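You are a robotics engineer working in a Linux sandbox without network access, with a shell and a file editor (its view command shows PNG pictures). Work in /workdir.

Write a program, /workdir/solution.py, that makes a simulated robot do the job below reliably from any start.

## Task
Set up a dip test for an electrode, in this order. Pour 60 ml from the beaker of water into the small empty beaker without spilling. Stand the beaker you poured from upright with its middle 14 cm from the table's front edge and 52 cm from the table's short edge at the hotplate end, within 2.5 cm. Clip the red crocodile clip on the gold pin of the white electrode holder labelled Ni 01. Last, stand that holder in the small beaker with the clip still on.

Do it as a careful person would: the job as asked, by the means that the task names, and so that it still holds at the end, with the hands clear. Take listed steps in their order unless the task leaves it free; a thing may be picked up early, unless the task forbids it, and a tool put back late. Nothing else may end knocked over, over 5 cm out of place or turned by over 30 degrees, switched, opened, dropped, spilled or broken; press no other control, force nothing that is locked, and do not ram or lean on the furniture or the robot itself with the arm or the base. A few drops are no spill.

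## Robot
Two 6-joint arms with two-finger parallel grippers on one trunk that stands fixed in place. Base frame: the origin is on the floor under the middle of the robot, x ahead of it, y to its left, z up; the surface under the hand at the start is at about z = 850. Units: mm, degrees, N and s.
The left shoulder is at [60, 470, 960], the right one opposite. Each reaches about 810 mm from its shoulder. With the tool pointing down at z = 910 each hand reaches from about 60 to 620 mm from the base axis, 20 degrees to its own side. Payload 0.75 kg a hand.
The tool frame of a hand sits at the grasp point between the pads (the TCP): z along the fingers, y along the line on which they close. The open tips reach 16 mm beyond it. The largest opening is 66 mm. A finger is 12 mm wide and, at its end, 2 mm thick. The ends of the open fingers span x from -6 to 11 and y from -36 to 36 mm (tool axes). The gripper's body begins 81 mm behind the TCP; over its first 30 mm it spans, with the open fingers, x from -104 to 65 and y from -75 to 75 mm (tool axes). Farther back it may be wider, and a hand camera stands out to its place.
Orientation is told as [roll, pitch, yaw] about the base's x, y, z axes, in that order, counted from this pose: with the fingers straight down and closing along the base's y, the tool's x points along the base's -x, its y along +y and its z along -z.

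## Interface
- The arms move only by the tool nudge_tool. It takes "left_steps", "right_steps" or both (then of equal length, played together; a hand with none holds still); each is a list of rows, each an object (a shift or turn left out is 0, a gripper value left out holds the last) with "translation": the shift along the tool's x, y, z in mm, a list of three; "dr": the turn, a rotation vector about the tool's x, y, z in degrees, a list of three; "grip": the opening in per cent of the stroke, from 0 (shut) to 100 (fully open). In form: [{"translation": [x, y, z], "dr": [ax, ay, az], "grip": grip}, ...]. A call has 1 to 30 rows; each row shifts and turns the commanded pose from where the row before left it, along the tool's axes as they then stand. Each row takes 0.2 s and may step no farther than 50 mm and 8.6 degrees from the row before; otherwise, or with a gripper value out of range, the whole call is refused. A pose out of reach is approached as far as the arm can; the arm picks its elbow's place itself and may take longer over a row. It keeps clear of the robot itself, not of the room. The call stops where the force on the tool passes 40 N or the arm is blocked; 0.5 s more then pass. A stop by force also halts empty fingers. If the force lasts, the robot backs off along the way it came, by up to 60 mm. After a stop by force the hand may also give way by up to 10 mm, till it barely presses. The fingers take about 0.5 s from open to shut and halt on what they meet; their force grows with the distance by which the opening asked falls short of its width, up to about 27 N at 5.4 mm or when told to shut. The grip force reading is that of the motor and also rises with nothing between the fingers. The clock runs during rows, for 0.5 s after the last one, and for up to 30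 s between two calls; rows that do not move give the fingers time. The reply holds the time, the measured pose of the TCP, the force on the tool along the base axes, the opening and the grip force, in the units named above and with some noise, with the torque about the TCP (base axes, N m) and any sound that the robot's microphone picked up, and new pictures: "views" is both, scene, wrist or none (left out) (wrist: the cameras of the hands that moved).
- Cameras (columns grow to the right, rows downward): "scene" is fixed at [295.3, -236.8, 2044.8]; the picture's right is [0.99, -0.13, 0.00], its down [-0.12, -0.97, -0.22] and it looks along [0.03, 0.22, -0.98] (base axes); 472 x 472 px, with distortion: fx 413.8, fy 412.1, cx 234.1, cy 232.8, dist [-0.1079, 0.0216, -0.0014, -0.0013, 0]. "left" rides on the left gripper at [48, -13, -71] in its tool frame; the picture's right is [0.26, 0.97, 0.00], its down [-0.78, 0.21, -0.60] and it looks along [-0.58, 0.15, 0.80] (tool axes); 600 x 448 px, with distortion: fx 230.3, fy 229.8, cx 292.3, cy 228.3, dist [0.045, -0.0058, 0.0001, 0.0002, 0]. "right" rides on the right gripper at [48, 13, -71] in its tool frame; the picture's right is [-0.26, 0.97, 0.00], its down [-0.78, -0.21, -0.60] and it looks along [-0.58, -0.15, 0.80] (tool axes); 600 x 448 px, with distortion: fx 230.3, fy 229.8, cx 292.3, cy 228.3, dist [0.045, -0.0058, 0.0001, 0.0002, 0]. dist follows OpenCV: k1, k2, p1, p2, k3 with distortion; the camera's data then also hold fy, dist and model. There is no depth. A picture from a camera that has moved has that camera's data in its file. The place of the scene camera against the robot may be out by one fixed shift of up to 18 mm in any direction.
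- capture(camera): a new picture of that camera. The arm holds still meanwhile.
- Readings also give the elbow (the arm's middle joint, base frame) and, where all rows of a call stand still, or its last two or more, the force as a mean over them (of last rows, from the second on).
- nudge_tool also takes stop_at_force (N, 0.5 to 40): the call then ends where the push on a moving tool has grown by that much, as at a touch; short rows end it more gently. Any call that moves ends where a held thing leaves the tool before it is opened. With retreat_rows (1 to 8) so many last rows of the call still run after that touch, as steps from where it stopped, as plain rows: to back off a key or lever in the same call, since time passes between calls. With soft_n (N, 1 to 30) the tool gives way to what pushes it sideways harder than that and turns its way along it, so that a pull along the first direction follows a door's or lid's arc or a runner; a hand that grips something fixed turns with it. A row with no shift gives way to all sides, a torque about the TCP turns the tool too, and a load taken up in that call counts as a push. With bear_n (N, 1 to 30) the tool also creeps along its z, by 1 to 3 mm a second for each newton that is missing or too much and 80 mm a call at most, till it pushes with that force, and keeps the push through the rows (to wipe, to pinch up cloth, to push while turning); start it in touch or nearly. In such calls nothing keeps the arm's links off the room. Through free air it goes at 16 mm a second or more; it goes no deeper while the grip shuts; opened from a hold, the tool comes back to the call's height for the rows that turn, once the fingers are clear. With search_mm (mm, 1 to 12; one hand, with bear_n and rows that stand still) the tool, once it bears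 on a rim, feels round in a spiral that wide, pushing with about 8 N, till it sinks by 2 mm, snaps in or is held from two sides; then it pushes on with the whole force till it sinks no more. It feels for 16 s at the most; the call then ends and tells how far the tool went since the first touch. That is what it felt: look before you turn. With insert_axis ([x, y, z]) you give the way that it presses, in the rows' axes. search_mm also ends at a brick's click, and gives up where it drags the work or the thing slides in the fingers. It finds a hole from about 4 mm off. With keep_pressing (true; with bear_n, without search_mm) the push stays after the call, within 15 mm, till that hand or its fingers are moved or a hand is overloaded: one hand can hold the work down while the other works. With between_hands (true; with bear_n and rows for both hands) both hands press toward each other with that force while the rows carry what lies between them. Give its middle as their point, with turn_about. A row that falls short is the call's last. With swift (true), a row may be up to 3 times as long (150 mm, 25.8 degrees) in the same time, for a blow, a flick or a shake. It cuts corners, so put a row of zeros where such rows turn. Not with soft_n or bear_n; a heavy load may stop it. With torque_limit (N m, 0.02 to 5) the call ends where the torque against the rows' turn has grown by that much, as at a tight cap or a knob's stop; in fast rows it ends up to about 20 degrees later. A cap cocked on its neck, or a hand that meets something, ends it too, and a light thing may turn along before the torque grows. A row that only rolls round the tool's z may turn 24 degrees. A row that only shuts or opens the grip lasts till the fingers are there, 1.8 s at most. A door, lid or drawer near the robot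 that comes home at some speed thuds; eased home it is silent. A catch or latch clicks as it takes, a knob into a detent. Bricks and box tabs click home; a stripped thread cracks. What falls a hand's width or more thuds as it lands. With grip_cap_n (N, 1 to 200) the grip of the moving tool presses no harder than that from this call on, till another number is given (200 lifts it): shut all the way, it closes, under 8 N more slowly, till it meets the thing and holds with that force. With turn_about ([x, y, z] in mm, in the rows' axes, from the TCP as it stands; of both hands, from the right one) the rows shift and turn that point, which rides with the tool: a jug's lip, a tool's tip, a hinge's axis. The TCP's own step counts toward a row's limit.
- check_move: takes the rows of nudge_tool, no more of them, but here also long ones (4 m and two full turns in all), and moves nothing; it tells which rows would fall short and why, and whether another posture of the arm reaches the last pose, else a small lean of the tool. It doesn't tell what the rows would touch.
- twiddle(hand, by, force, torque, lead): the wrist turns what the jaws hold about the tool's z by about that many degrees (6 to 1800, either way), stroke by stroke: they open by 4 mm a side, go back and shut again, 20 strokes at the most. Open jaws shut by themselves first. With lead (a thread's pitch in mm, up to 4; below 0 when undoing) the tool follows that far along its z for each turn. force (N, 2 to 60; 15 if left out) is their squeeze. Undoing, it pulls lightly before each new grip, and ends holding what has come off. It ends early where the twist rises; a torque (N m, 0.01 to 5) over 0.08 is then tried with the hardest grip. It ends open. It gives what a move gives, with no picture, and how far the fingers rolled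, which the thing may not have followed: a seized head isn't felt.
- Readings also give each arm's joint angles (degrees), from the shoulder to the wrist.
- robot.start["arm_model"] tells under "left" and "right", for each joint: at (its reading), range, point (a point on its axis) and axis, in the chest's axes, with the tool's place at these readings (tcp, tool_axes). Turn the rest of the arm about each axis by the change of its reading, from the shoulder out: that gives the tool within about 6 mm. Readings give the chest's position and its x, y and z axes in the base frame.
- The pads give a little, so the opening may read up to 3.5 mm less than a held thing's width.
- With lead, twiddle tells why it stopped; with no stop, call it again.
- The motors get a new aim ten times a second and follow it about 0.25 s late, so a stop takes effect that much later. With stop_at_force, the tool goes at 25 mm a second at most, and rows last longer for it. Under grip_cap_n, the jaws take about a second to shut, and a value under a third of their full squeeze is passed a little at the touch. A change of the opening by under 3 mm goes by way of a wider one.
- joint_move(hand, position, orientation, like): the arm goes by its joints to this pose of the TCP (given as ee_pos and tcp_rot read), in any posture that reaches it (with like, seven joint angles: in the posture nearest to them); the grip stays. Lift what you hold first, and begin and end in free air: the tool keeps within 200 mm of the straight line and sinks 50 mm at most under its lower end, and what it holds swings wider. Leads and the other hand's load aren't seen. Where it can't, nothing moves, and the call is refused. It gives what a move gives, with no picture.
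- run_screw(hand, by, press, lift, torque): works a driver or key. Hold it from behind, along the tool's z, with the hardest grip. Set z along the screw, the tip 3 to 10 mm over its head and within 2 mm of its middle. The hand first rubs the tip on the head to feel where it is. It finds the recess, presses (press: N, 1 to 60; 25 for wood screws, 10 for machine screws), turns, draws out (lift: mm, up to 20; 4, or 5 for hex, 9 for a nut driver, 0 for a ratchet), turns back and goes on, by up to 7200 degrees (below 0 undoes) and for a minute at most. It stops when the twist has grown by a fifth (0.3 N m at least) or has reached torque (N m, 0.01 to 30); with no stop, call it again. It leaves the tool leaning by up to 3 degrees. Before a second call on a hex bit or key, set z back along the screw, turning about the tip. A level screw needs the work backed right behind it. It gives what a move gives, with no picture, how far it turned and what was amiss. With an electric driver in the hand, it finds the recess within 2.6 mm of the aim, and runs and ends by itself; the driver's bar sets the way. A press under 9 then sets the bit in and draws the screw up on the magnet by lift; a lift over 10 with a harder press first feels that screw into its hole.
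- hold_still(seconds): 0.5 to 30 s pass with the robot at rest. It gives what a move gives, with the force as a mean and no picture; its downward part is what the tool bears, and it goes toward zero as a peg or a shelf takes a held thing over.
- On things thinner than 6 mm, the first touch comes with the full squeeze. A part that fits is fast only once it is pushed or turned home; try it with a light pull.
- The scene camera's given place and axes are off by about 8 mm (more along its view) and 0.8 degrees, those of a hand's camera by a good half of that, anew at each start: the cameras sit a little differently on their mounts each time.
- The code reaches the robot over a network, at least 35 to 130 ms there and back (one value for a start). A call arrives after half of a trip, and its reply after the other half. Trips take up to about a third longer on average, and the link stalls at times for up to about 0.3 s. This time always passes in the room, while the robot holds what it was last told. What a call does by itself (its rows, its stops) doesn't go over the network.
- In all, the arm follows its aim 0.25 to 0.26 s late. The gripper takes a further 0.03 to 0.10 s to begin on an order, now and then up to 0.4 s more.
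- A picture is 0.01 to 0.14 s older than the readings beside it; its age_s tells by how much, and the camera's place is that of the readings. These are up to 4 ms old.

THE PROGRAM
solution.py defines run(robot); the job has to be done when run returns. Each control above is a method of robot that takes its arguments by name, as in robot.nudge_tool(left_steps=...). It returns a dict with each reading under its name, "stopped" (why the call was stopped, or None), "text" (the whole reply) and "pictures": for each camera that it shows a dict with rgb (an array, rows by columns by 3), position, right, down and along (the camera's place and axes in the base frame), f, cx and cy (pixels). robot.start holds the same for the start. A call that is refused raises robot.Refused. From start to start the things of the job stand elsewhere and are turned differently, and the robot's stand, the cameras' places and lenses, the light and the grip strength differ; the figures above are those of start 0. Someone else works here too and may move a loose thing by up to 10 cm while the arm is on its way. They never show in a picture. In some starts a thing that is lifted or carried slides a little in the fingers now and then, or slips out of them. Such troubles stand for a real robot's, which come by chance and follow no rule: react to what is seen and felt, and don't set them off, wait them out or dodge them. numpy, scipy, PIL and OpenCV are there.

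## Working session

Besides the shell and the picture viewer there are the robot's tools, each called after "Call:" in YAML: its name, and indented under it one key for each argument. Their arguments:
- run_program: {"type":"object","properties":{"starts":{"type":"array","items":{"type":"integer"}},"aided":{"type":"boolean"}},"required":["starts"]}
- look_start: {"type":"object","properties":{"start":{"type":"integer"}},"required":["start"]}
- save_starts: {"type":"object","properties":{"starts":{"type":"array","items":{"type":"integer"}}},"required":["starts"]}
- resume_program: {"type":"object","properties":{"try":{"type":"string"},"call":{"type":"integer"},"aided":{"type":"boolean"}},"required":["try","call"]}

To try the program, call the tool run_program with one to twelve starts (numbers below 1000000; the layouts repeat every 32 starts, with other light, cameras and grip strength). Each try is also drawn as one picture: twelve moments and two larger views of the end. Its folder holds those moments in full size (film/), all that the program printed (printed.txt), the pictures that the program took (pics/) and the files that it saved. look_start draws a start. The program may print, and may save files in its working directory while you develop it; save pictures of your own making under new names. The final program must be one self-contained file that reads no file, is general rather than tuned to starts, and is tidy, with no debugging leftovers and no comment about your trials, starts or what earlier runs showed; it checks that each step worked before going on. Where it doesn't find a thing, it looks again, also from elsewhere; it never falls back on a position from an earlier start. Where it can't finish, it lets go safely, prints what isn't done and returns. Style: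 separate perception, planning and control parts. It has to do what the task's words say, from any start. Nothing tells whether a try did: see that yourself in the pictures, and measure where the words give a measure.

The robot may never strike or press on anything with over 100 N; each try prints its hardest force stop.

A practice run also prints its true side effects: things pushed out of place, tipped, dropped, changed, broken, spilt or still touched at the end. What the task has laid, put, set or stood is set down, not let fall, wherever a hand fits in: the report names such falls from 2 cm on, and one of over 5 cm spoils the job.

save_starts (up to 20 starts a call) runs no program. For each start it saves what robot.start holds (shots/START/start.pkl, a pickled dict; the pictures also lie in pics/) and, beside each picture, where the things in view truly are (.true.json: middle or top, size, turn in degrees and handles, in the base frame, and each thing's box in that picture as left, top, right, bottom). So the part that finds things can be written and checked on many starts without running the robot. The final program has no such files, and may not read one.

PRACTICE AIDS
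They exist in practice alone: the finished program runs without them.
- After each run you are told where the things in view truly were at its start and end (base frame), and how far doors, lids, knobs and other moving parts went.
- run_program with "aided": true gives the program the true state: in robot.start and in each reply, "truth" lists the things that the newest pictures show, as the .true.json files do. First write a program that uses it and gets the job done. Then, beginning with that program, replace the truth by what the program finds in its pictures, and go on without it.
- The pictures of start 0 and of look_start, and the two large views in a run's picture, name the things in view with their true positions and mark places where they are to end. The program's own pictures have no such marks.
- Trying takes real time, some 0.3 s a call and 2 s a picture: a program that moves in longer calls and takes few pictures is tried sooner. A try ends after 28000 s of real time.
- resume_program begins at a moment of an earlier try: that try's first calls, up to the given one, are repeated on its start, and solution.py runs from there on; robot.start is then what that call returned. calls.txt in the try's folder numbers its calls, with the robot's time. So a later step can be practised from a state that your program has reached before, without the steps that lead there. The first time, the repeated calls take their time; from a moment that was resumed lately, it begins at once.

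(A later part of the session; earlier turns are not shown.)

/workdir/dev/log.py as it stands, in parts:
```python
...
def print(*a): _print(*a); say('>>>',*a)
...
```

View /workdir/runs/073_start287/film.png

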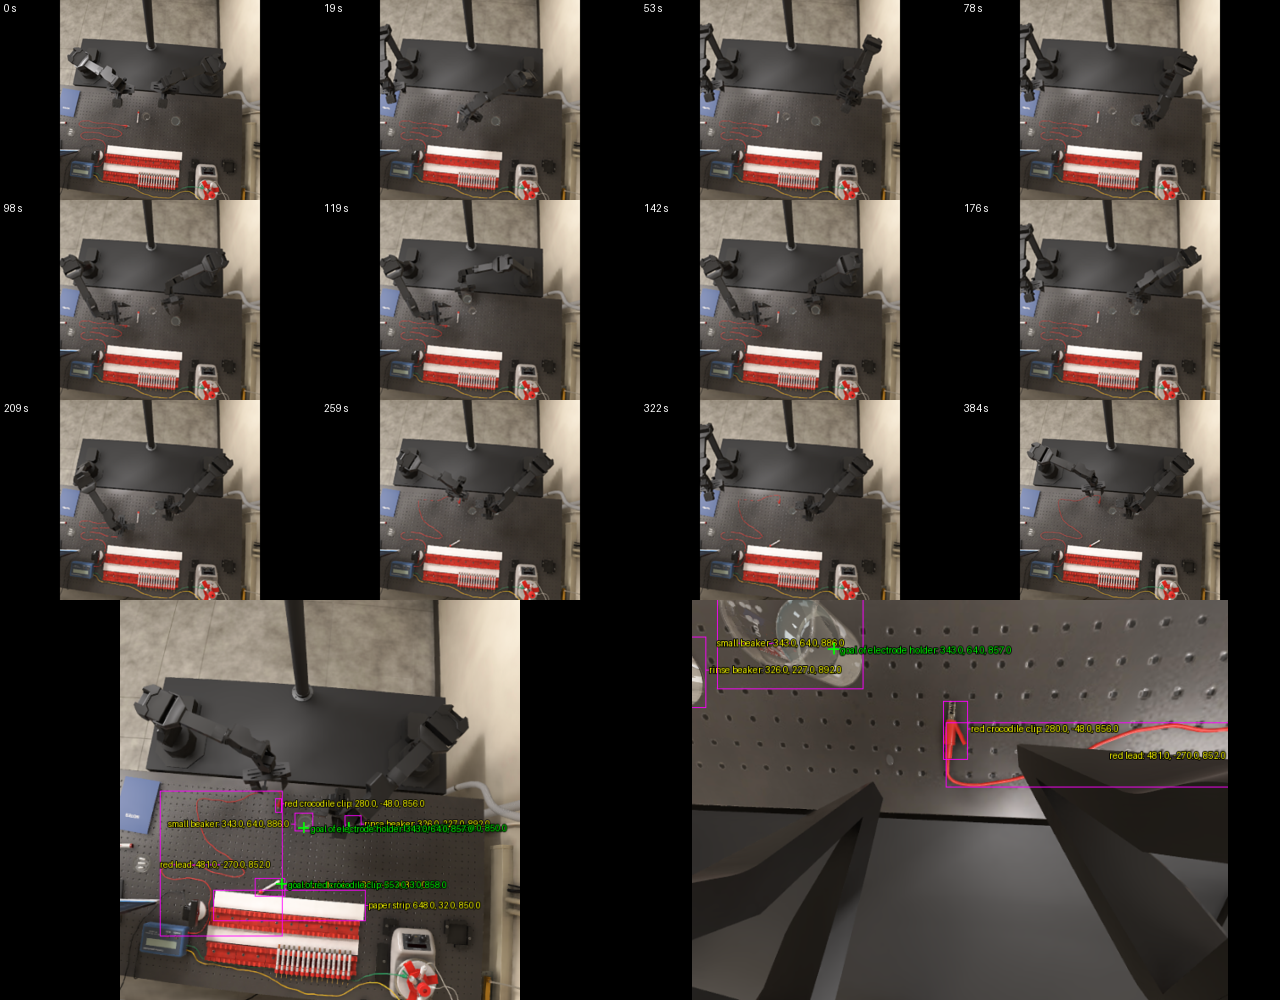

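```bash
cd /workdir && cat parts/77_electrode.py parts/80_run.py && sed -n 215,400p parts/55_moves.py
```

```text
# ---- the work with the electrode

class ElectrodeWork:
    """The right hand clips the lead on and stands the holder; the left hand watches the small beaker."""

    CLIP_WIDTHS, HOLDER_WIDTHS = (15.0, 27.0), (6.0, 17.0)

    def __init__(self, bench):
        self.bench, self.arm, self.watcher = bench, bench.right, bench.left
        self.grasped_at, self.way_back = None, []
        self.clipped = False

    def space(self):
        return self.bench.space(self.arm, CLIP_OPENING)

    def locate_holder(self):
        """Find the lying holder and see whether the clip is on its pin. Returns its pose."""
        self.arm.grip(STROKE)
        holder = self.bench.locate(self.arm, HOLDER).pose
        view = self.bench.look_at(self.arm, holder.apply([PIN_TIP - 10, 0, 0]), (145, 180, 220))
        self.clipped = is_clipped([view], holder)
        return holder

    def clip_on(self):
        arm, bench = self.arm, self.bench
        bench.rest(arm)
        bench.watch(self.watcher)
        for _ in range(3):
            holder = self.locate_holder()
            if self.clipped:
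                return
            clip = bench.locate(arm, CLIP)
            small, space = bench.watched_small(self.watcher), self.space()

            def plan_at(place):
                return plan_holder(space, arm.q, place, small) and plan_clipping(space, arm.q, clip.pose, place)

            plan = plan_at(holder)
            if plan:
                break
            self.draw_holder(*required(plan_room(space, arm.q, holder, clip.pose, small, plan_at), "make room for the clip"))
        route, lean = required(plan, "take the clip to the pin")
        arm.swing(route)
        self.pick_up(CLIP, lambda pose: clip_grasp(pose, lean), CLIP_OPENING, self.CLIP_WIDTHS)
        self.push_on()
        self.let_go(CLIP_OPENING)
        self.locate_holder()
        if not self.clipped:
            raise Failure("the clip isn't on the pin")

    def pick_up(self, kind, grasp_of, opening, widths):
        """Come down on a lying thing, aiming anew on the way, and shut the fingers on it."""
        arm, thing = self.arm, self.bench.things[kind]
        arm.grip(opening)
        self.bench.check_small(self.watcher.look())
        for height, reach in ((45.0, 5.0), (14.0, 3.0)):
            thing = self.seen_again(thing, reach)
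            arm.move(grasp_of(thing.pose).shifted(height * UP), speed=50)
        thing = self.seen_again(thing, 2.0)
        self.grasped_at = grasp_of(thing.pose)
        arm.settle(self.grasped_at.shifted(14 * UP), 0.7)
        arm.move(self.grasped_at, speed=20)
        arm.settle(self.grasped_at, 0.8, tries=3)
        arm.grasp(kind, thing.pose, widths)

    def seen_again(self, thing, reach, view=None):
        thing = thing.refitted([view or self.arm.look()], reach)
        if thing.score < 0.2:
            raise Failure(f"the {thing.kind.name} isn't where it was")
        self.bench.things[thing.kind] = thing
        return thing

    def draw_holder(self, route, grasp, end):
        """Draw the lying holder along the table."""
        hold = self.bench.things[HOLDER].pose.inverse() @ grasp
        self.arm.swing(route)
        self.pick_up(HOLDER, lambda pose: pose @ hold, HOLDER_OPENING, self.HOLDER_WIDTHS)
        self.arm.move(self.grasped_at.shifted(3 * UP), end.shifted(3 * UP), end, speed=25, turn_speed=20)
        self.let_go(HOLDER_OPENING)

    def let_go(self, opening):
        arm = self.arm
        self.bench.things[arm.load] = Lying(arm.load, arm.load.laid(arm.pose @ arm.held))
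        arm.release(opening)
        self.bench.withdraw(arm)

    def aim_clip(self, holder_reach):
        """Measure the clip in the hand and the holder on the table in one picture. Returns the holder's pose."""
        arm = self.arm
        view = arm.look()
        clip, score = fit_outline([view], CLIP, arm.pose @ arm.held, LYING, 12.0, Pose(arm.pose.pos, np.eye(3)))
        if score < 0.2 or not arm.holds():
            raise Failure("the clip has slipped in the fingers")
        arm.held = arm.pose.inverse() @ clip
        CLIP.hide(view, clip)
        return self.seen_again(self.bench.things[HOLDER], holder_reach, view).pose

    def push_on(self):
        """Take the clip to the pin and push it on until it snaps. Short steps one way keep the joints' play taken up."""
        arm = self.arm
        low = replace(touching(self.space()), hand=hand_points(CLIP_OPENING - 8))
        ready = before_pin(self.bench.things[HOLDER].pose, arm.held, PIN_GAP)
        arm.swing(required(low_way(low, arm.q, ready.shifted(8 * UP), 14.0), "take the clip to the pin"), speed=60, turn_speed=25)
        for aside, first_reach in ((0.0, 6.0), (0.9, 15.0), (-0.9, 15.0)):
            for gap, reach in ((PIN_GAP, first_reach), (PIN_GAP - 3, 3.0), (PIN_GAP - 6, 2.0)):
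                holder = self.aim_clip(reach)
                holder = holder.shifted(aside * holder.rot[:, 1])
                arm.move(before_pin(holder, arm.held, gap), speed=15, turn_speed=15)
            arm.heard = ""
            for gap in np.arange(PIN_GAP - 9, -17.0, -3.0):
                arm.move(before_pin(holder, arm.held, gap), speed=8)
                if "snap" in arm.heard:
                    return
            arm.move(before_pin(holder, arm.held, PIN_GAP + 2), speed=12)
        raise Failure("the clip doesn't take on the pin")

    def dip(self):
        arm, bench = self.arm, self.bench
        if bench.floor == Bench.OVER_HOLDER and self.holder_stands():
            return
        if not self.clipped:
            self.clip_on()
        for _ in range(3):
            holder, small, space = bench.things[HOLDER].pose, bench.watched_small(self.watcher), self.space()

            def plan_at(place):
                return plan_holder(space, arm.q, place, small)

            plan = plan_at(holder)
            if plan:
                break
            self.draw_holder(*required(plan_room(space, arm.q, holder, None, small, plan_at), "make room for the holder"))
            self.locate_holder()
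        route, lean, azimuth, postures = required(plan, "take the holder to the small beaker")
        arm.swing(route)
        bench.watch(self.watcher, postures, azimuth + 60)
        self.pick_up(HOLDER, lambda pose: holder_grasp(pose, lean), HOLDER_OPENING, self.HOLDER_WIDTHS)
        arm.held = arm.held.shifted(-arm.held.pos * [0, 1, 0])
        arm.move(arm.pose.shifted(HOVER * UP), speed=50)
        self.stand_in(self.carry_to_beaker())
        if not self.holder_stands():
            raise Failure("the holder doesn't stand in the small beaker with the clip on")

    def carry_to_beaker(self):
        """Bring the holder upright over the small beaker and measure how it hangs. Returns the poses of the dip."""
        arm, small = self.arm, self.bench.things[SMALL_BEAKER]
        route, angles = required(plan_dip(self.space(), arm.q, arm.held, small), "stand the holder")
        self.way_back, self.bench.floor = [arm.q], Bench.OVER_HOLDER
        arm.swing(route, speed=90, turn_speed=25)
        self.way_back = route[::-1] + self.way_back
        views = [arm.look(), self.watcher.look()]
        self.bench.check_small(views[1])
        held, score = hold_seen(views, HOLDER, arm.pose, arm.held, 1.0, 9.0)
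        if score < 0.12 or not arm.holds():
            raise Failure("the holder has slipped in the fingers")
        arm.held = held
        return dip_poses(held, small, *angles)

    def stand_in(self, poses):
        arm = self.arm
        over, down, aside, away = poses
        arm.move(over, speed=30, turn_speed=15)
        arm.move(down.shifted(10 * UP), speed=30)
        arm.settle(down.shifted(10 * UP))
        arm.move(down, speed=10)
        arm.release(22.0, HOLDER_OPENING)
        self.way_back = []
        arm.move(aside, away, speed=30, turn_speed=15)
        self.bench.withdraw(arm)

    def holder_stands(self):
        """Whether both hands see the holder standing in the small beaker with the clip on its pin."""
        bench, small = self.bench, self.bench.things[SMALL_BEAKER]
        self.arm.grip(STROKE)
        views = [bench.look_at(self.arm, small.top, (220, 260, 300), 45.0, -90.0), self.watcher.look()]
        holder, score = holder_in_beaker(views, small)
        if score < 0.1:
            bench.floor = Bench.OVER_BEAKERS
            return False
        if not is_clipped(views, holder):
            raise Failure("the clip isn't on the standing holder's pin")
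        return True

    def put_down(self):
        """After a failure, lay down what the hand holds."""
        arm, self.clipped = self.arm, False
        if arm.load and arm.opening > 0.7:
            while self.way_back:
                arm.swing([self.way_back.pop(0)], speed=60, turn_speed=25)
            if arm.pose.pos[2] > TABLE_Z + 50:
                down = laying_pose(self.space(), arm.q, arm.held, self.grasped_at)
                arm.move(down.shifted(HOVER * UP), down, speed=40)
            else:
                arm.move(replace(arm.pose, pos=at_height(arm.pose.pos, self.grasped_at.pos[2] - TABLE_Z + 0.5)), speed=25)
        if arm.load:
            self.way_back = []
            self.let_go(CLIP_OPENING)


# ---- the job

TRIES = 6


def clear_hands(bench, works):
    """Set down whatever the hands hold and raise them. Returns whether both are empty."""
    for work in works:
        for _ in range(3):
            try:
                work.put_down()
                bench.withdraw(work.arm)
                break
            except Failure as failure:
                print(f"While letting go: {failure}.")
    return all(work.arm.load is None for work in works)


def attempt(name, step, bench, works):
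    """Do a step, beginning it anew with empty hands after each failure. Returns whether it was done."""
    for _ in range(TRIES):
        try:
            step()
            return True
        except Failure as failure:
            print(f"Could not {name}: {failure}.")
            if not clear_hands(bench, works):
                break
    return False


def run(robot):
    bench = Bench(robot)
    works = water, electrode = WaterWork(bench), ElectrodeWork(bench)
    steps = [("survey the table", bench.survey),
             ("pour 60 ml into the small beaker", water.pour),
             ("stand the beaker at its place", water.stand),
             ("clip the red clip on the holder's pin", electrode.clip_on),
             ("stand the holder in the small beaker", electrode.dip),
             ("see that the beaker is still at its place", water.stand),
             ("take the hands back", bench.rest_both)]
    for index, (name, step) in enumerate(steps):
        if not attempt(name, step, bench, works):
            print("Not done: " + "; ".join(name for name, _ in steps[index:]) + ".")
            return
    print("The dip test is set up.")


def plan_turn(space, start, water, small, goal, tilts, can_watch):
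    """A move of the beaker after which a pour can be planned; failing that, one that brings that nearer."""
    best = azimuth_of(goal - space.calibration.chain.shoulder) - 30
    moves = []
    near_goal = max((goal + 55 * heading(angle) for angle in (30, 90)), key=lambda place: norm(place - small.foot))
    for place in (water.foot, near_goal):
        for spout in best + np.array([0, -45, 45, -75, 75, -105, 105, -135]):
            move = plan_move(space, start, water, [place], [spout])
            turned = replace(water, foot=place, spout=spout)
            if move and plan_pour(replace(space, beakers=[turned, small]), start, turned, small, tilts, can_watch):
                return move
            moves += [move] if move else []
    return min(moves, key=lambda move: abs(wrap(move[3] - best)), default=None)


def places_around(goal, small, reaches=(8, 16)):
    """The goal and the places near it, first those that leave the small beaker room."""
    places = [goal] + [goal + reach * heading(angle) for reach in reaches for angle in range(0, 360, 60)]
    return sorted(places, key=lambda place: norm(place - goal) + 2 * max(0.0, 85 - norm(place - small.foot)))


# ---- handling the clip and the holder

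CLIP_OPENING, HOLDER_OPENING = 38.0, 32.0
PIN_GAP = 14.0
HOVER = 100.0
HOLDER_HOME = (400.0, -150.0)


def top_grasp(pose, along, lean, turn=0.0, aside=0.0, roll=0.0):
    """The tool over a place along a lying thing, with its fingertips just clear of the table."""
    rot = rotation(roll * pose.rot[:, 0]) @ tool_rotation(azimuth_of(pose.rot[:, 0]) + turn, lean)
    tips = block((-1.5, 9.5), (-HOLDER_OPENING / 2, HOLDER_OPENING / 2), (16,)) @ rot.T
    grasp = Pose(pose.apply([along, 0, 0]) - rot @ [4, 0, 11] + aside, rot)
    return grasp.shifted((TABLE_Z + 1.3 - grasp.pos[2] - tips[:, 2].min()) * UP)


def clip_grasp(clip, lean):
    """The clip's body and lever between the fingers, its jaws in the camera's view."""
    return top_grasp(clip, -31.0, lean, aside=-5.5 * clip.rot[:, 1] * [1, 1, 0])


def holder_grasp(holder, lean):
    """The holder's cap between the fingers, with the hand leaning back over the pin."""
    return top_grasp(holder, 0.0, -lean, turn=180.0)


def top_pickups(space, start, grasp, opening):
    """Free routes to a place above a grasp, each with the posture at the grasp."""
    hover = grasp.shifted(HOVER * UP)
    for route in space.ways_to(start, hover):
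        way = replace(touching(space), hand=hand_points(opening)).line([hover, grasp], route[-1])
        if way:
            yield route, way[-1]


def without_roll(held):
    """A held thing's pose in the hand, turned about its length so that its y axis goes with the hand's."""
    along = held.rot[:, 0]
    up = unit(np.cross(along, [0, -np.sign(along[0]), 0]))
    return Pose(held.pos, np.column_stack([along, np.cross(up, along), up]))


def before_pin(holder, held, distance):
    """The tool's pose that has the held clip in line with the pin, its jaws' tip this far from the pin's."""
    return Pose(holder.apply([PIN_TIP - distance, 0, 0]), holder.rot) @ without_roll(held).inverse()


def low_way(space, q, end, height=22.0):
    """Postures that lift the tool a little, take it over a pose and lower it there, or None."""
    start = space.calibration.tool(q)
    top = max(start.pos[2], end.pos[2] + height) - TABLE_Z
    return space.line([start, replace(start, pos=at_height(start.pos, top)), replace(end, pos=at_height(end.pos, top)), end], q)


def plan_clipping(space, start, clip, holder):
    """A route to the clip from which the hand can take it to the pin and push it on, and the hand's lean, or None."""
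    low = replace(touching(space), hand=hand_points(CLIP_OPENING - 8))
    options = [(space.strain(clip_grasp(clip, lean).shifted(HOVER * UP)) + abs(lean - 10) / 20, lean) for lean in (10, 20, 30, 0)]
    for _, lean in cheapest(options):
        held = clip_grasp(clip, lean).inverse() @ clip
        ready, pushed = before_pin(holder, held, PIN_GAP), before_pin(holder, held, PIN_TIP - CLIPPED - 4)
        for route, q in top_pickups(space, start, clip_grasp(clip, lean), CLIP_OPENING):
            way = low_way(low, q, ready)
            if way and low.line([ready, pushed, pushed.shifted(HOVER * UP)], way[-1]):
                return route, lean
    return None


def holder_upright(held, tip, azimuth, tilt):
    """The tool's pose, leaning toward the azimuth, that has the held holder's tip here and its top tilted back."""
    rise = math.degrees(math.atan2(held.rot[2, 0], held.rot[0, 0]))
    rot = tool_rotation(azimuth, 90 - rise + tilt)
    return Pose(tip - rot @ held.apply([PLATE_TIP, 0, 0]), rot)


def dip_poses(held, small, azimuth, tilt, swing):
    """The tool with the holder's tip over the small beaker and on its bottom; then swung aside, and drawn back.

    The lead hangs over one finger, whose root would hook it if the hand went straight back."""
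    over = holder_upright(held, at_height(small.foot, small.kind.height + 16), azimuth, tilt)
    down = holder_upright(held, at_height(small.foot + 4 * heading(azimuth), 4.0), azimuth, tilt)
    aside = down.turned(-swing * UP, down.pos)
    return over, down, aside, aside.shifted(-75 * aside.rot[:, 2])


def with_holder(space, held):
    """The space of a hand that carries the holder with the clip on it."""
    load = np.vstack([HOLDER.surface(), CLIP.surface() + [CLIPPED, 0, 0]])
    return replace(space, hand=np.vstack([hand_points(15), held.apply(load)]), floor=20.0, gap=10.0)


def plan_dip(space, q, held, small):
    """A way from the lifted holder to the small beaker: the route to its rim and the angles of the dip, or None."""
    def cost(azimuth, tilt, swing):
        awkward = abs(azimuth - 85) / 40 + (16 - tilt) / 6 + (25 - swing) / 20
        return space.strain(*dip_poses(held, small, azimuth, tilt, swing)) + awkward

    beside = replace(touching(space, 4.0), hand=hand_points(HOLDER_OPENING))
    for _, angles in cheapest((cost(*angles), angles) for angles in product(range(10, 161, 15), (16, 8, 0), (25, 12, 0))):
        poses = dip_poses(held, small, *angles)
        for route in with_holder(space, held).ways_to(q, poses[0]):
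            if beside.line(poses, route[-1]):
                return route, angles
    return None


def plan_holder(space, start, holder, small):
    """A route to the holder from which the hand can stand it in the small beaker, or None.

    With it come the hand's lean, its azimuth at the beaker and the postures that the arm will pass."""
    for lean in (33, 24, 15):
        grasp = holder_grasp(holder, lean)
        held = grasp.inverse() @ holder
        for route, low in top_pickups(space, start, grasp, HOLDER_OPENING):
            dip = plan_dip(space, route[-1], held, small)
            if dip:
                carry, angles = dip
                dipping = [space.calibration.postures(pose, room=0.0) for pose in dip_poses(held, small, *angles)]
                stops = [low, route[-1], *carry, *[nearest(postures, carry[-1]) for postures in dipping]]
                return route, lean, angles[0], [q for a, b in zip(stops, stops[1:]) for q in np.linspace(a, b, 4)]
    return None


def laying_pose(space, q, held, grasp):
    """Where to lay the lifted holder down: as near to its grasp as there is room."""
    space, start = touching(with_holder(space, held), 3.0), space.calibration.tool(q)
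    places = [grasp.shifted(distance * heading(angle)) for distance in (0, 40, 80) for angle in (-90, -135, 180, 0)]
    return next((down for down in places if space.line([start, down.shifted(HOVER * UP), down], q)), grasp)


def plan_room(space, start, holder, clip, small, suits):
    """A way to draw and turn the lying holder to a place that suits: the route, the grasp and its end, or None."""
    middle = holder.apply([30, 0, 0])
    away, askew = azimuth_of(middle - small.foot), azimuth_of(holder.rot[:, 0])
    grasps = [top_grasp(holder, along, lean, turn, roll=roll) for roll in (0, 12, -12, 21, -21)
              for along in (30, 0, 60) for lean in (0, 15, -15, 30, -30) for turn in (0, 180)]
    pickups = [(grasp, *pickup) for grasp in grasps if space.strain(grasp.shifted(HOVER * UP)) < math.inf
               for pickup in top_pickups(space, start, grasp, HOLDER_OPENING)]
    shifts = [distance * heading(away + angle) for distance in (30, 50, 70, 100) for angle in (0, -40, 40, -80, 80)]
    shifts += [share * (at_height(HOLDER_HOME, middle[2] - TABLE_Z) - middle) for share in (0.3, 0.6, 1.0)]
    turns = (0.0,) if abs(askew) < 25 else (-askew, -askew / 2, 0.0)
    for moved in [holder.turned(turn * UP, middle).shifted(shift) for shift in shifts for turn in turns]:
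        swept = np.vstack([pose.apply(HOLDER.surface()) for pose in sampled([holder, moved], angle=10.0)[1:]])
        if clip is not None and cKDTree(swept).query(clip.apply(CLIP.surface()))[0].min() < 12:
            continue
        if min(beaker.distance(swept) for beaker in space.beakers) < 0 or not suits(moved):
            continue
        for grasp, route, q in pickups:
            end = moved @ holder.inverse() @ grasp
            if replace(touching(space), hand=hand_points(HOLDER_OPENING)).line([grasp, end, end.shifted(HOVER * UP)], q):
                return route, grasp, end
    return None
```

```bash
cd /workdir && ls runs/073_start287 runs/073_start287/pics runs/073_start287/film | head -120; sed -n 105,200p runs/073_start287/calls.txt | cut -c1-200; cat dev/mont.py
```

```text
runs/073_start287:
calls.txt
film
film.png
pics
printed.txt
solution.py

runs/073_start287/film:
00_0s.png
01_19s.png
02_53s.png
03_78s.png
04_98s.png
05_119s.png
06_142s.png
07_176s.png
08_209s.png
09_259s.png
10_322s.png
11_384s.png

runs/073_start287/pics:
000_left.json
000_left.png
000_right.json
000_right.png
000_scene.json
000_scene.png
006_left.json
006_left.png
009_left.json
009_left.png
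011_left.json
011_left.png
014_left.json
014_left.png
016_left.json
016_left.png
020_right.json
020_right.png
022_right.json
022_right.png
025_right.json
025_right.png
027_right.json
027_right.png
033_left.json
033_left.png
035_left.json
035_left.png
037_left.json
037_left.png
040_left.json
040_left.png
042_left.json
042_left.png
045_left.json
045_left.png
047_left.json
047_left.png
050_left.json
050_left.png
053_left.json
053_left.png
059_right.json
059_right.png
060_left.json
060_left.png
062_left.json
062_left.png
064_left.json
064_left.png
074_left.json
074_left.png
075_right.json
075_right.png
076_right.json
076_right.png
079_right.json
079_right.png
080_left.json
080_left.png
081_right.json
081_right.png
084_left.json
084_left.png
085_right.json
085_right.png
088_right.json
088_right.png
091_right.json
091_right.png
092_right.json
092_right.png
095_right.json
095_right.png
116_left.json
116_left.png
118_left.json
118_left.png
121_left.json
121_left.png
124_left.json
124_left.png
128_right.json
128_right.png
130_right.json
130_right.png
132_right.json
132_right.png
133_left.json
133_left.png
136_left.json
136_left.png
137_right.json
137_right.png
140_right.json
140_right.png
142_right.json
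105 186.7 s capture
106 188.1 s nudge_tool
107 188.1 s capture
108 190.2 s nudge_tool
109 190.3 s capture
110 190.6 s capture
111 194.0 s nudge_tool
112 195.0 s nudge_tool
113 195.0 s capture
114 195.3 s capture
115 197.8 s nudge_tool
116 197.9 s capture
117 199.7 s nudge_tool
118 199.8 s capture
119 200.8 s nudge_tool
120 201.6 s nudge_tool
121 202.3 s nudge_tool
122 203.1 s nudge_tool
123 204.6 s nudge_tool
124 205.4 s nudge_tool
125 206.2 s nudge_tool
126 206.9 s nudge_tool
127 207.8 s nudge_tool
128 208.6 s nudge_tool
129 214.8 s nudge_tool
130 214.9 s capture
131 216.4 s nudge_tool
132 216.4 s capture
133 217.3 s nudge_tool
134 217.4 s capture
135 218.4 s nudge_tool
136 219.6 s nudge_tool
137 220.8 s nudge_tool
138 221.9 s nudge_tool
139 223.1 s nudge_tool
140 224.2 s nudge_tool
141 225.4 s nudge_tool
142 226.5 s nudge_tool
143 227.9 s nudge_tool
144 232.1 s nudge_tool
145 232.1 s capture
146 233.0 s nudge_tool
147 234.3 s nudge_tool
148 235.1 s nudge_tool
149 238.2 s nudge_tool
150 239.4 s nudge_tool
151 243.0 s nudge_tool
152 243.8 s nudge_tool
153 243.8 s capture
154 245.8 s nudge_tool
155 250.9 s nudge_tool
156 250.9 s capture
157 252.9 s nudge_tool
158 253.0 s capture
159 254.6 s nudge_tool
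160 254.6 s capture
161 257.7 s nudge_tool
162 257.8 s capture
163 258.9 s nudge_tool
164 259.0 s capture
165 262.6 s nudge_tool
166 262.7 s capture
167 264.4 s nudge_tool
168 264.5 s capture
169 267.8 s nudge_tool
170 267.9 s capture
171 269.6 s nudge_tool
172 269.7 s capture
173 281.3 s nudge_tool
174 281.3 s capture
175 282.9 s nudge_tool
176 282.9 s capture
177 286.1 s nudge_tool
178 286.1 s capture
179 286.5 s capture
180 296.6 s nudge_tool
181 297.4 s nudge_tool
182 297.4 s capture
183 298.4 s nudge_tool
184 305.3 s nudge_tool
185 305.4 s capture
186 306.6 s nudge_tool
187 306.7 s capture
188 310.2 s nudge_tool
189 310.2 s capture
190 310.5 s capture
191 321.8 s nudge_tool
192 322.6 s nudge_tool
193 322.6 s capture
194 323.6 s nudge_tool
195 330.0 s nudge_tool
196 330.0 s capture
197 331.2 s nudge_tool
198 331.3 s capture
199 334.9 s nudge_tool
200 335.0 s capture
import sys,cv2,numpy as np
def mont(files,cols,out,scale=1,labels=None):
    ims=[cv2.imread(f) if isinstance(f,str) else f for f in files]
    ims=[cv2.resize(i,None,fx=scale,fy=scale,interpolation=cv2.INTER_CUBIC if scale>1 else cv2.INTER_AREA) for i in ims]
    h=max(i.shape[0] for i in ims); w=max(i.shape[1] for i in ims)
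    rows=(len(ims)+cols-1)//cols
    M=np.zeros((rows*h,cols*w,3),np.uint8)
    for k,i in enumerate(ims):
        r,c=divmod(k,cols); M[r*h:r*h+i.shape[0],c*w:c*w+i.shape[1]]=i
        if labels: cv2.putText(M,str(labels[k]),(c*w+3,r*h+14),0,0.5,(0,255,255),1)
    cv2.imwrite(out,M)
if __name__=='__main__':
    out=sys.argv[1]; cols=int(sys.argv[2]); sc=float(sys.argv[3]); fs=sys.argv[4:]
    mont(fs,cols,out,sc,[f.split('/')[-1] if 'runs' in f else f for f in fs])
```

```bash
cd /workdir && ls runs/073_start287/pics/*right.png | awk -F/ '{print $4}' | tr '\n' ' '; python dev/mont.py view/a.png 4 0.62 $(ls runs/073_start287/pics/*right.png | awk -F/ '{n=substr($4,1,3)+0; if(n>=128 && n<=200) print}' | head -16)
```

```text
000_right.png 020_right.png 022_right.png 025_right.png 027_right.png 059_right.png 075_right.png 076_right.png 079_right.png 081_right.png 085_right.png 088_right.png 091_right.png 092_right.png 095_right.png 128_right.png 130_right.png 132_right.png 137_right.png 140_right.png 142_right.png 155_right.png 157_right.png 159_right.png 172_right.png 184_right.png 186_right.png 188_right.png 190_right.png 193_right.png 195_right.png 197_right.png 199_right.png 201_right.png 204_right.png 206_right.png 208_right.png 216_right.png 218_right.png 220_right.png 228_right.png 230_right.png 232_right.png 240_right.png 242_right.png 244_right.png 252_right.png 254_right.png 256_right.png 
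```

View /workdir/view/a.png

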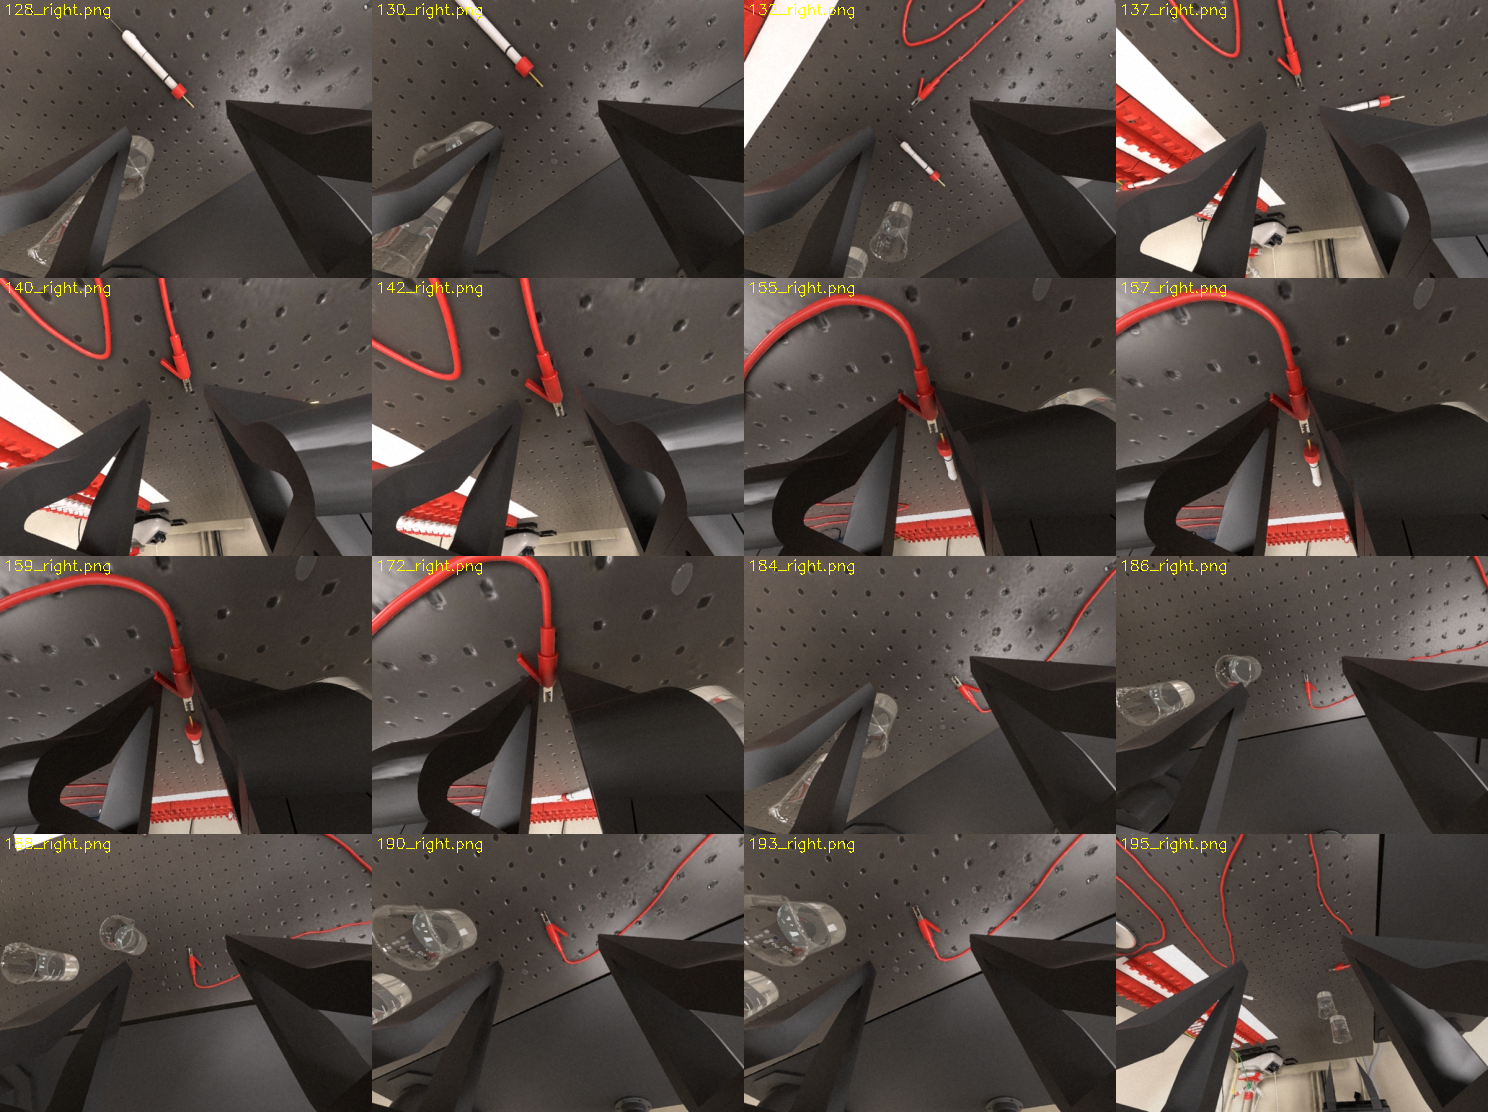

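```bash
cd /workdir && cat > solution.py <<'E'
def run(robot):
    print(robot.start["text"])
    robot.capture(camera="right")
    robot.capture(camera="left")
E
cat dev/log.py | head -60; grep -n "BARE_DEPTH\|EQUIPMENT_HEIGHT" parts/*.py | head
```

```text
# ---------------- dev logging
import sys as _sys
_run=run
NAMES={'beaker of water':'rinse beaker','small beaker':'small beaker','electrode holder':'electrode holder','red clip':'red crocodile clip'}
SH=np.array([12.5,-11.8,0])
RB=None
def caller(n=2):
    out=[]; f=_sys._getframe(n)
    while f and len(out)<3:
        if not f.f_code.co_name.startswith(('<','_')): out.append(f.f_code.co_name)
        f=f.f_back
    return '/'.join(out[::-1])
def mid(kind,pose):
    return pose.apply([0,0,kind.height/2] if isinstance(kind,BeakerKind) else [32.5,0,0] if kind is HOLDER else [-26,-5.5,0])
def vs(kind,pose):
    t=RB.truth.get(NAMES[kind.name])
    if not t: return 'at %s'%pose.pos
    ax=pose.rot[:,2] if isinstance(kind,BeakerKind) else pose.rot[:,0]
    return 'err %s tilt %.1f/%s az %.0f/%s'%(mid(kind,pose)-RB.at(NAMES[kind.name]),math.degrees(math.acos(abs(ax[2]))),t['tilt'],azimuth_of(pose.rot[:,0]),t['yaw'])
LOG=open('log.txt','w')
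def say(*a): _print('[%d]'%RB.n,*a,file=LOG,flush=True)
import builtins; _print=builtins.print
def print(*a): _print(*a); say('>>>',*a)
def wrap_method(cls,name,after):
    f=getattr(cls,name)
    def _g(self,*a,**k):
        r=f(self,*a,**k); after(self,r,*a,**k); return r
    setattr(cls,name,_g)
def wrap_function(name,after):
    f=globals()[name]
    def _g(*a,**k):
        import time; t=time.process_time(); r=f(*a,**k); after(r,time.process_time()-t,*a,**k); return r
    globals()[name]=_g
def _kept(arm,v):
    v.tool=arm.pose; v.anchored=len(v.holes)>0
    keep(v,arm.side[0]+':'+caller(3),truth={k:dict(t) for k,t in RB.truth.items()},n=RB.n,held=None if arm.held is None else (arm.held.pos.copy(),arm.held.rot.copy()),opening=arm.opening,holes=len(v.holes),left=arm.calibration.leftover.copy())
wrap_method(Arm,'look',_kept)
wrap_method(Arm,'calibrate',lambda arm,views,s:([_kept(arm,v) for v in views],say(arm.side,'calibrated',arm.calibration.values,arm.calibration.base_shift,[len(v.holes) for v in views])))
def _surveyed(b,r):
    global SH
    SH=SH+whole_steps(b.left.calibration.base_shift-SH) if not RB.truth else SH+whole_steps(b.things[WATER_BEAKER].foot-RB.at('rinse beaker'))
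    say('edges',b.front,b.side,'SH',SH,b.right.calibration.base_shift)
    for k,t in b.things.items(): say('   ',k.name,'%.2f'%t.score,vs(k,t.pose))
wrap_method(Bench,'survey',_surveyed)
wrap_method(Bench,'locate',lambda b,t,arm,k:say('located',arm.side,k.name,'%.2f'%t.score,vs(k,t.pose),'ml %.1f'%t.ml if isinstance(t,Beaker) else ''))
def _refit(t,r,views,reach):
    c=caller(3)
    if len(views)==1 and 'candidates' not in c: say('  refit',c,'v%d'%(len(VIEWS)-1),'holes',len(views[0].holes),'%.2f'%r.score,'by',(r.pose.pos-t.pose.pos)[:2],vs(r.kind,r.pose))
wrap_method(Beaker,'refitted',_refit); wrap_method(Lying,'refitted',_refit)
wrap_method(Arm,'grasp',lambda arm,r,k,p,w:say('grasped',k.name,arm.opening,arm.held.pos))
wrap_function('hold_seen',lambda r,t,views,k,tool,held,turn,reach:say('  hold',caller(3),'v%d'%(len(VIEWS)-1),'holes',[len(v.holes) for v in views],'%.2f'%r[1],vs(k,tool@held),'' if r[0] is held else 'SLID by %s %s: %s'%(r[0].pos-held.pos,rotation_vector(r[0].rot@held.rot.T),vs(k,tool@r[0]))))
wrap_method(ElectrodeWork,'aim_clip',lambda w,r,*a:say('  aim clip',a,'v%d'%(len(VIEWS)-1),vs(CLIP,w.arm.pose@w.arm.held),'holder',vs(HOLDER,r)))
wrap_method(Arm,'touch_down',lambda arm,r,d:say('  touched down: asked %.1f, foot at %.1f'%(d,(arm.pose@arm.held).pos[2]-TABLE_Z),arm.reply[arm.side+"_wrist_force"]))
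wrap_function('clip_on_pin',lambda r,t,views,h:say('  clip on pin %.1fs'%t,'%.2f'%r[1],r[0].pos))
wrap_function('holder_in_beaker',lambda r,t,views,s:say('  in beaker %.1fs'%t,'%.2f'%r[1],vs(HOLDER,r[0])))
wrap_function('water_in',lambda r,t,views,b:say('  water',b.kind.name,'v%d'%(len(VIEWS)-1),'%.1f'%r,'tilt',RB.truth.get('rinse beaker',{}).get('tilt')))
wrap_function('with_spout',lambda r,t,views,b:say('  spout %.0f lead %.3f'%(r[0].spout,r[1])))
for _n in ('plan_pour','plan_pour_from_hand','plan_turn','plan_room','plan_clipping','plan_holder','plan_dip'):
    wrap_function(_n,lambda r,t,*a,_n=_n,**k:caller(3).count('plan')==0 and 'suits' not in caller(3) and say(_n,'%.1fs'%t,'NONE' if r is None else [('dir',x.direction,'hold',x.held.inverse().pos[2].round(),round(azimuth_of(x.held.inverse().rot[:,2]))) if isinstance(x,Pour) else x for x in r if isinstance(x,(Pour,int,float))]))
def run(robot):
parts/00_head.py:26:BARE_DEPTH = 470.0
parts/00_head.py:27:EQUIPMENT_HEIGHT = 200.0
parts/50_plan.py:65:                   np.maximum(self.back - points[:, 0], height - EQUIPMENT_HEIGHT).min(),
parts/70_bench.py:28:        back = math.inf if self.front is None else self.front + BARE_DEPTH
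parts/70_bench.py:98:        half = 0.46 * BARE_DEPTH
```

Call:
resume_program:
  try: "073_start287"
  call: 140
  aided: true

```text
start 287: the program ran to its end; ended at 224 s after 2 calls; force stops 0; side effects: red clip is still touched; picture: runs/074_start287/film.png
truly, at the start (base frame, mm): rinse beaker middle [402.0, 236.0, 892.0], turned 33.0 degrees; small beaker middle [386.0, 24.0, 886.0], turned -68.0 degrees; optical table front edge top [325.0, 130.0, 850.0], turned -90.0 degrees; red crocodile clip middle [471.0, -121.0, 855.0], turned 0.0 degrees; electrode holder middle [391.0, -40.0, 856.0], turned -90.0 degrees; red lead middle [545.0, -312.0, 852.0]
truly, at the end (base frame, mm): rinse beaker middle [326.0, 227.0, 892.0], turned 30.0 degrees; small beaker middle [343.0, 64.0, 886.0], turned -68.0 degrees; red crocodile clip middle [302.0, -48.0, 859.0], turned -102.0 degrees; electrode holder middle [455.0, -75.0, 857.0], turned -8.0 degrees; red lead middle [482.0, -268.0, 852.0]; paper strip middle [648.0, 32.0, 850.0], its own corners [[618.0, 304.0, 850.0], [619.0, -240.0, 850.0], [677.0, -240.0, 850.0], [676.0, 304.0, 850.0]], 100% lying open
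truly, parts that move: heat knob turns from 0 (shut) to 280 (open) degrees: 0 at the start, 0 to 0 on the way, 0 at the end; stirring speed knob turns from 0 (shut) to 280 (open) degrees: 0 at the start, 0 to 0 on the way, 0 at the end; potentiostat power button slides from 0 (shut) to 2 (open) mm: -0 at the start, -0 to -0 on the way, -0 at the end; potentiostat run button slides from 0 (shut) to 2 (open) mm: -0 at the start, -0 to -0 on the way, -0 at the end
t: 224.2
left_ee_pos: [343.9, 133.4, 1038.5]
left_tcp_rot: [-0.5, -28.3, -88.2]
left_wrist_force: [-1.7, 1.6, 0.5]
left_moment: [0.07, 0.01, 0.05]
left_grip_width: 66.0
left_grasp_force: 0.1
left_joint angles: [40.5, 3.0, 0.0, 95.1, 23.3, 64.3, -54.8]
left_elbow: [116.9, 421.0, 1255.9]
right_ee_pos: [309.2, -46.9, 872.5]
right_tcp_rot: [0.7, -7.1, 3.6]
right_wrist_force: [-10.2, -18.9, -1.4]
right_moment: [0.35, -0.28, 0.04]
right_grip_width: 13.9
right_grasp_force: 33.3
right_joint angles: [61.8, 29.8, 0.0, 83.7, -6.3, 62.3, 60.8]
right_elbow: [155.1, -293.1, 1191.0]
right joints allow a turn about the tool's z of: [110.0, -230.0]
chest position: [-0.1, -0.1, 960.1]
chest axes: [[1.0, 0.0, 0.0], [0.0, 1.0, 0.0], [0.0, 0.0, 1.0]]
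```

```bash
cd /workdir && ./build.sh final && cat dev/t41.py && sed -n 1,58p parts/50_plan.py && cat parts/00_head.py && cat runs/073_start287/pics/256_right.json | head -40 && grep -n "def tool_rotation" -A8 parts/10_geometry.py
```

```text
2285 solution.py
"""offline: replay to the dip and compare what can be planned with and without the swing"""
import sys,os,time; sys.path.insert(0,'/workdir/dev')
from util import *
os.chdir('/tmp')
load_parts(globals(),'[0-9]')
exec(open('/workdir/dev/dev_common.py').read())
class Done(BaseException): pass
class Fake:
    class Refused(Exception): pass
name=sys.argv[1]
f='/tmp/dip_%s.pkl'%name
if not os.path.exists(f):
    REPLAY=(name,10000); rb=Spy(Fake); SWING=0.0
    def stop(w):
        b=w.bench
        pickle.dump((w.space(),w.arm.q,b.things[HOLDER].pose,b.things[SMALL_BEAKER],b.things[WATER_BEAKER],b.front),open(f,'wb')); raise Done
    ElectrodeWork.dip=stop
    try: run(rb)
    except Done: pass
space,q,holder,small,water,front=pickle.load(open(f,'rb'))
print(small.foot,water.foot,holder.pos,front)
space=replace(space,other_arm=cKDTree([[0,2000,2000]]))
for dx in (-50,-20,20,60,100,150):
    out=[]
    for dy in (-190,-150,-110,-70,0,60,110):
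        s=replace(small,foot=water.foot+[dx,dy,0])
        if norm(s.foot-water.foot)<68: out.append(' '*23); continue
        t=time.time(); A=[]; pd=plan_dip
        def plan_dip2(*a):
            r=pd(*a); A.append(r and r[1]); return r
        plan_dip=plan_dip2; p=plan_holder(replace(space,beakers=[water,s]),q,holder,s); plan_dip=pd
        out.append('%-18s%4.1fs'%('--' if p is None else '%d %s'%(p[1],A[-1]),time.time()-t))
    print('%4d'%dx,' || '.join(out),flush=True)


# ================================================================= planning

STRAIGHT_WRIST = 6.0


def hand_points(opening):
    """Points on the outside of the gripper, in the tool frame."""
    points = []
    for back in np.linspace(0, 97, 17):
        xs = np.linspace(-1.5 - 0.36 * back, 9.5 + 0.22 * back + 0.15 * max(back - 35, 0), 6)
        for y in (opening / 2 + 0.09 * back, opening / 2 + 2 + 0.46 * back):
            points += [[x, side * y, 16 - back] for x in xs for side in (1, -1)]
    for z in (-81, -111):
        points += [[x, y, z] for x in np.linspace(-104, 65, 9) for y in np.linspace(-75, 75, 9)]
    points += [[x, y, -66] for x in (38, 60) for y in (-25, 0, 25)]
    points += [[*(50 * heading(angle))[:2], z] for angle in range(0, 360, 45) for z in (-140, -175, -210)]
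    return np.array(points, float)


def arm_points(calibration, q, hand):
    """Points on the outside of a forearm and of its hand at these joint readings."""
    _, joints, axes = calibration.chain.links(q)
    across = np.array([axes[2], np.cross(axes[2], axes[3])])
    girth = 48 * np.array([heading(angle)[:2] for angle in range(0, 360, 60)]) @ across
    forearm = np.linspace(joints[2], joints[3], 9)[:, None] + girth + calibration.values[12:]
    return np.vstack([calibration.tool(q).apply(hand), forearm.reshape(-1, 3)])


def sampled(poses, step=12.0, angle=4.0):
    """Poses at short intervals along the straight lines through the given ones."""
    samples = [poses[0]]
    for start, end in zip(poses, poses[1:]):
        distance, turn = start.gap(end)
        count = max(1, math.ceil(distance / step), math.ceil(turn / angle))
        samples += [start.toward(end, (index + 1) / count) for index in range(count)]
    return samples


def strain(chain, q):
    """Grows where the wrist or the elbow is nearly straight, or a joint is near its end."""
    return max(0.0, 20 - abs(q[4])) / 10 + max(0.0, 50 - q[2]) / 8 + max(0.0, 10 - chain.room(q)) / 5


@dataclass
class Space:
    """The room in which one arm may move, with what it has to keep clear of."""

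    calibration: Calibration
    hand: np.ndarray
    other_arm: cKDTree
    beakers: list
    back: float
    floor: float = 25.0
    gap: float = 20.0
    apart: float = 30.0
    sight: float = 0.95
"""Set up a dip test for an electrode with two arms.

The left hand pours the water and stands the beaker at its place; the right hand
watches the water level, clips the lead on the holder and stands the holder in
the small beaker. The arms' readings are only roughly true, so each hand is
calibrated against the table's hole lattice and against its own fingertips.

Lengths are in mm and angles in degrees. Places are told in the table frame: the
base frame, shifted by less than a hole pitch so that the holes lie on its lattice.
"""
import math
from contextlib import suppress
from dataclasses import dataclass, replace
from functools import cached_property
from itertools import groupby, product

import cv2
import numpy as np
from scipy import ndimage
from scipy.optimize import least_squares
from scipy.spatial import ConvexHull, cKDTree
from scipy.spatial.transform import Rotation

TABLE_Z = 850.0
HOLE_PITCH = 25.0
BARE_DEPTH = 470.0
EQUIPMENT_HEIGHT = 200.0
STROKE = 66.0
UP = np.array([0.0, 0.0, 1.0])
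TOOL_DOWN = np.diag([-1.0, 1.0, -1.0])


class Failure(Exception):
    """A step of the job could not be done."""

{"position": [274.2, -61.9, 1071.7], "right": [0.0152, -0.9966, -0.082], "down": [-0.9475, -0.0406, 0.3172], "along": [-0.3195, 0.0728, -0.9448], "f": 230.3, "cx": 292.3, "cy": 228.3, "fy": 229.8, "dist": [0.045, -0.0058, 0.0001, 0.0002, 0], "model": "radial", "age_s": 0.078}47:def tool_rotation(azimuth, lean=0.0):
48-    """Fingers down, then leaning this far toward the azimuth; they close across it."""
49-    return rotation([0, 0, azimuth]) @ rotation([0, -lean, 0]) @ TOOL_DOWN
50-
51-
52-@dataclass
53-class Pose:
54-    pos: np.ndarray
55-    rot: np.ndarray
```

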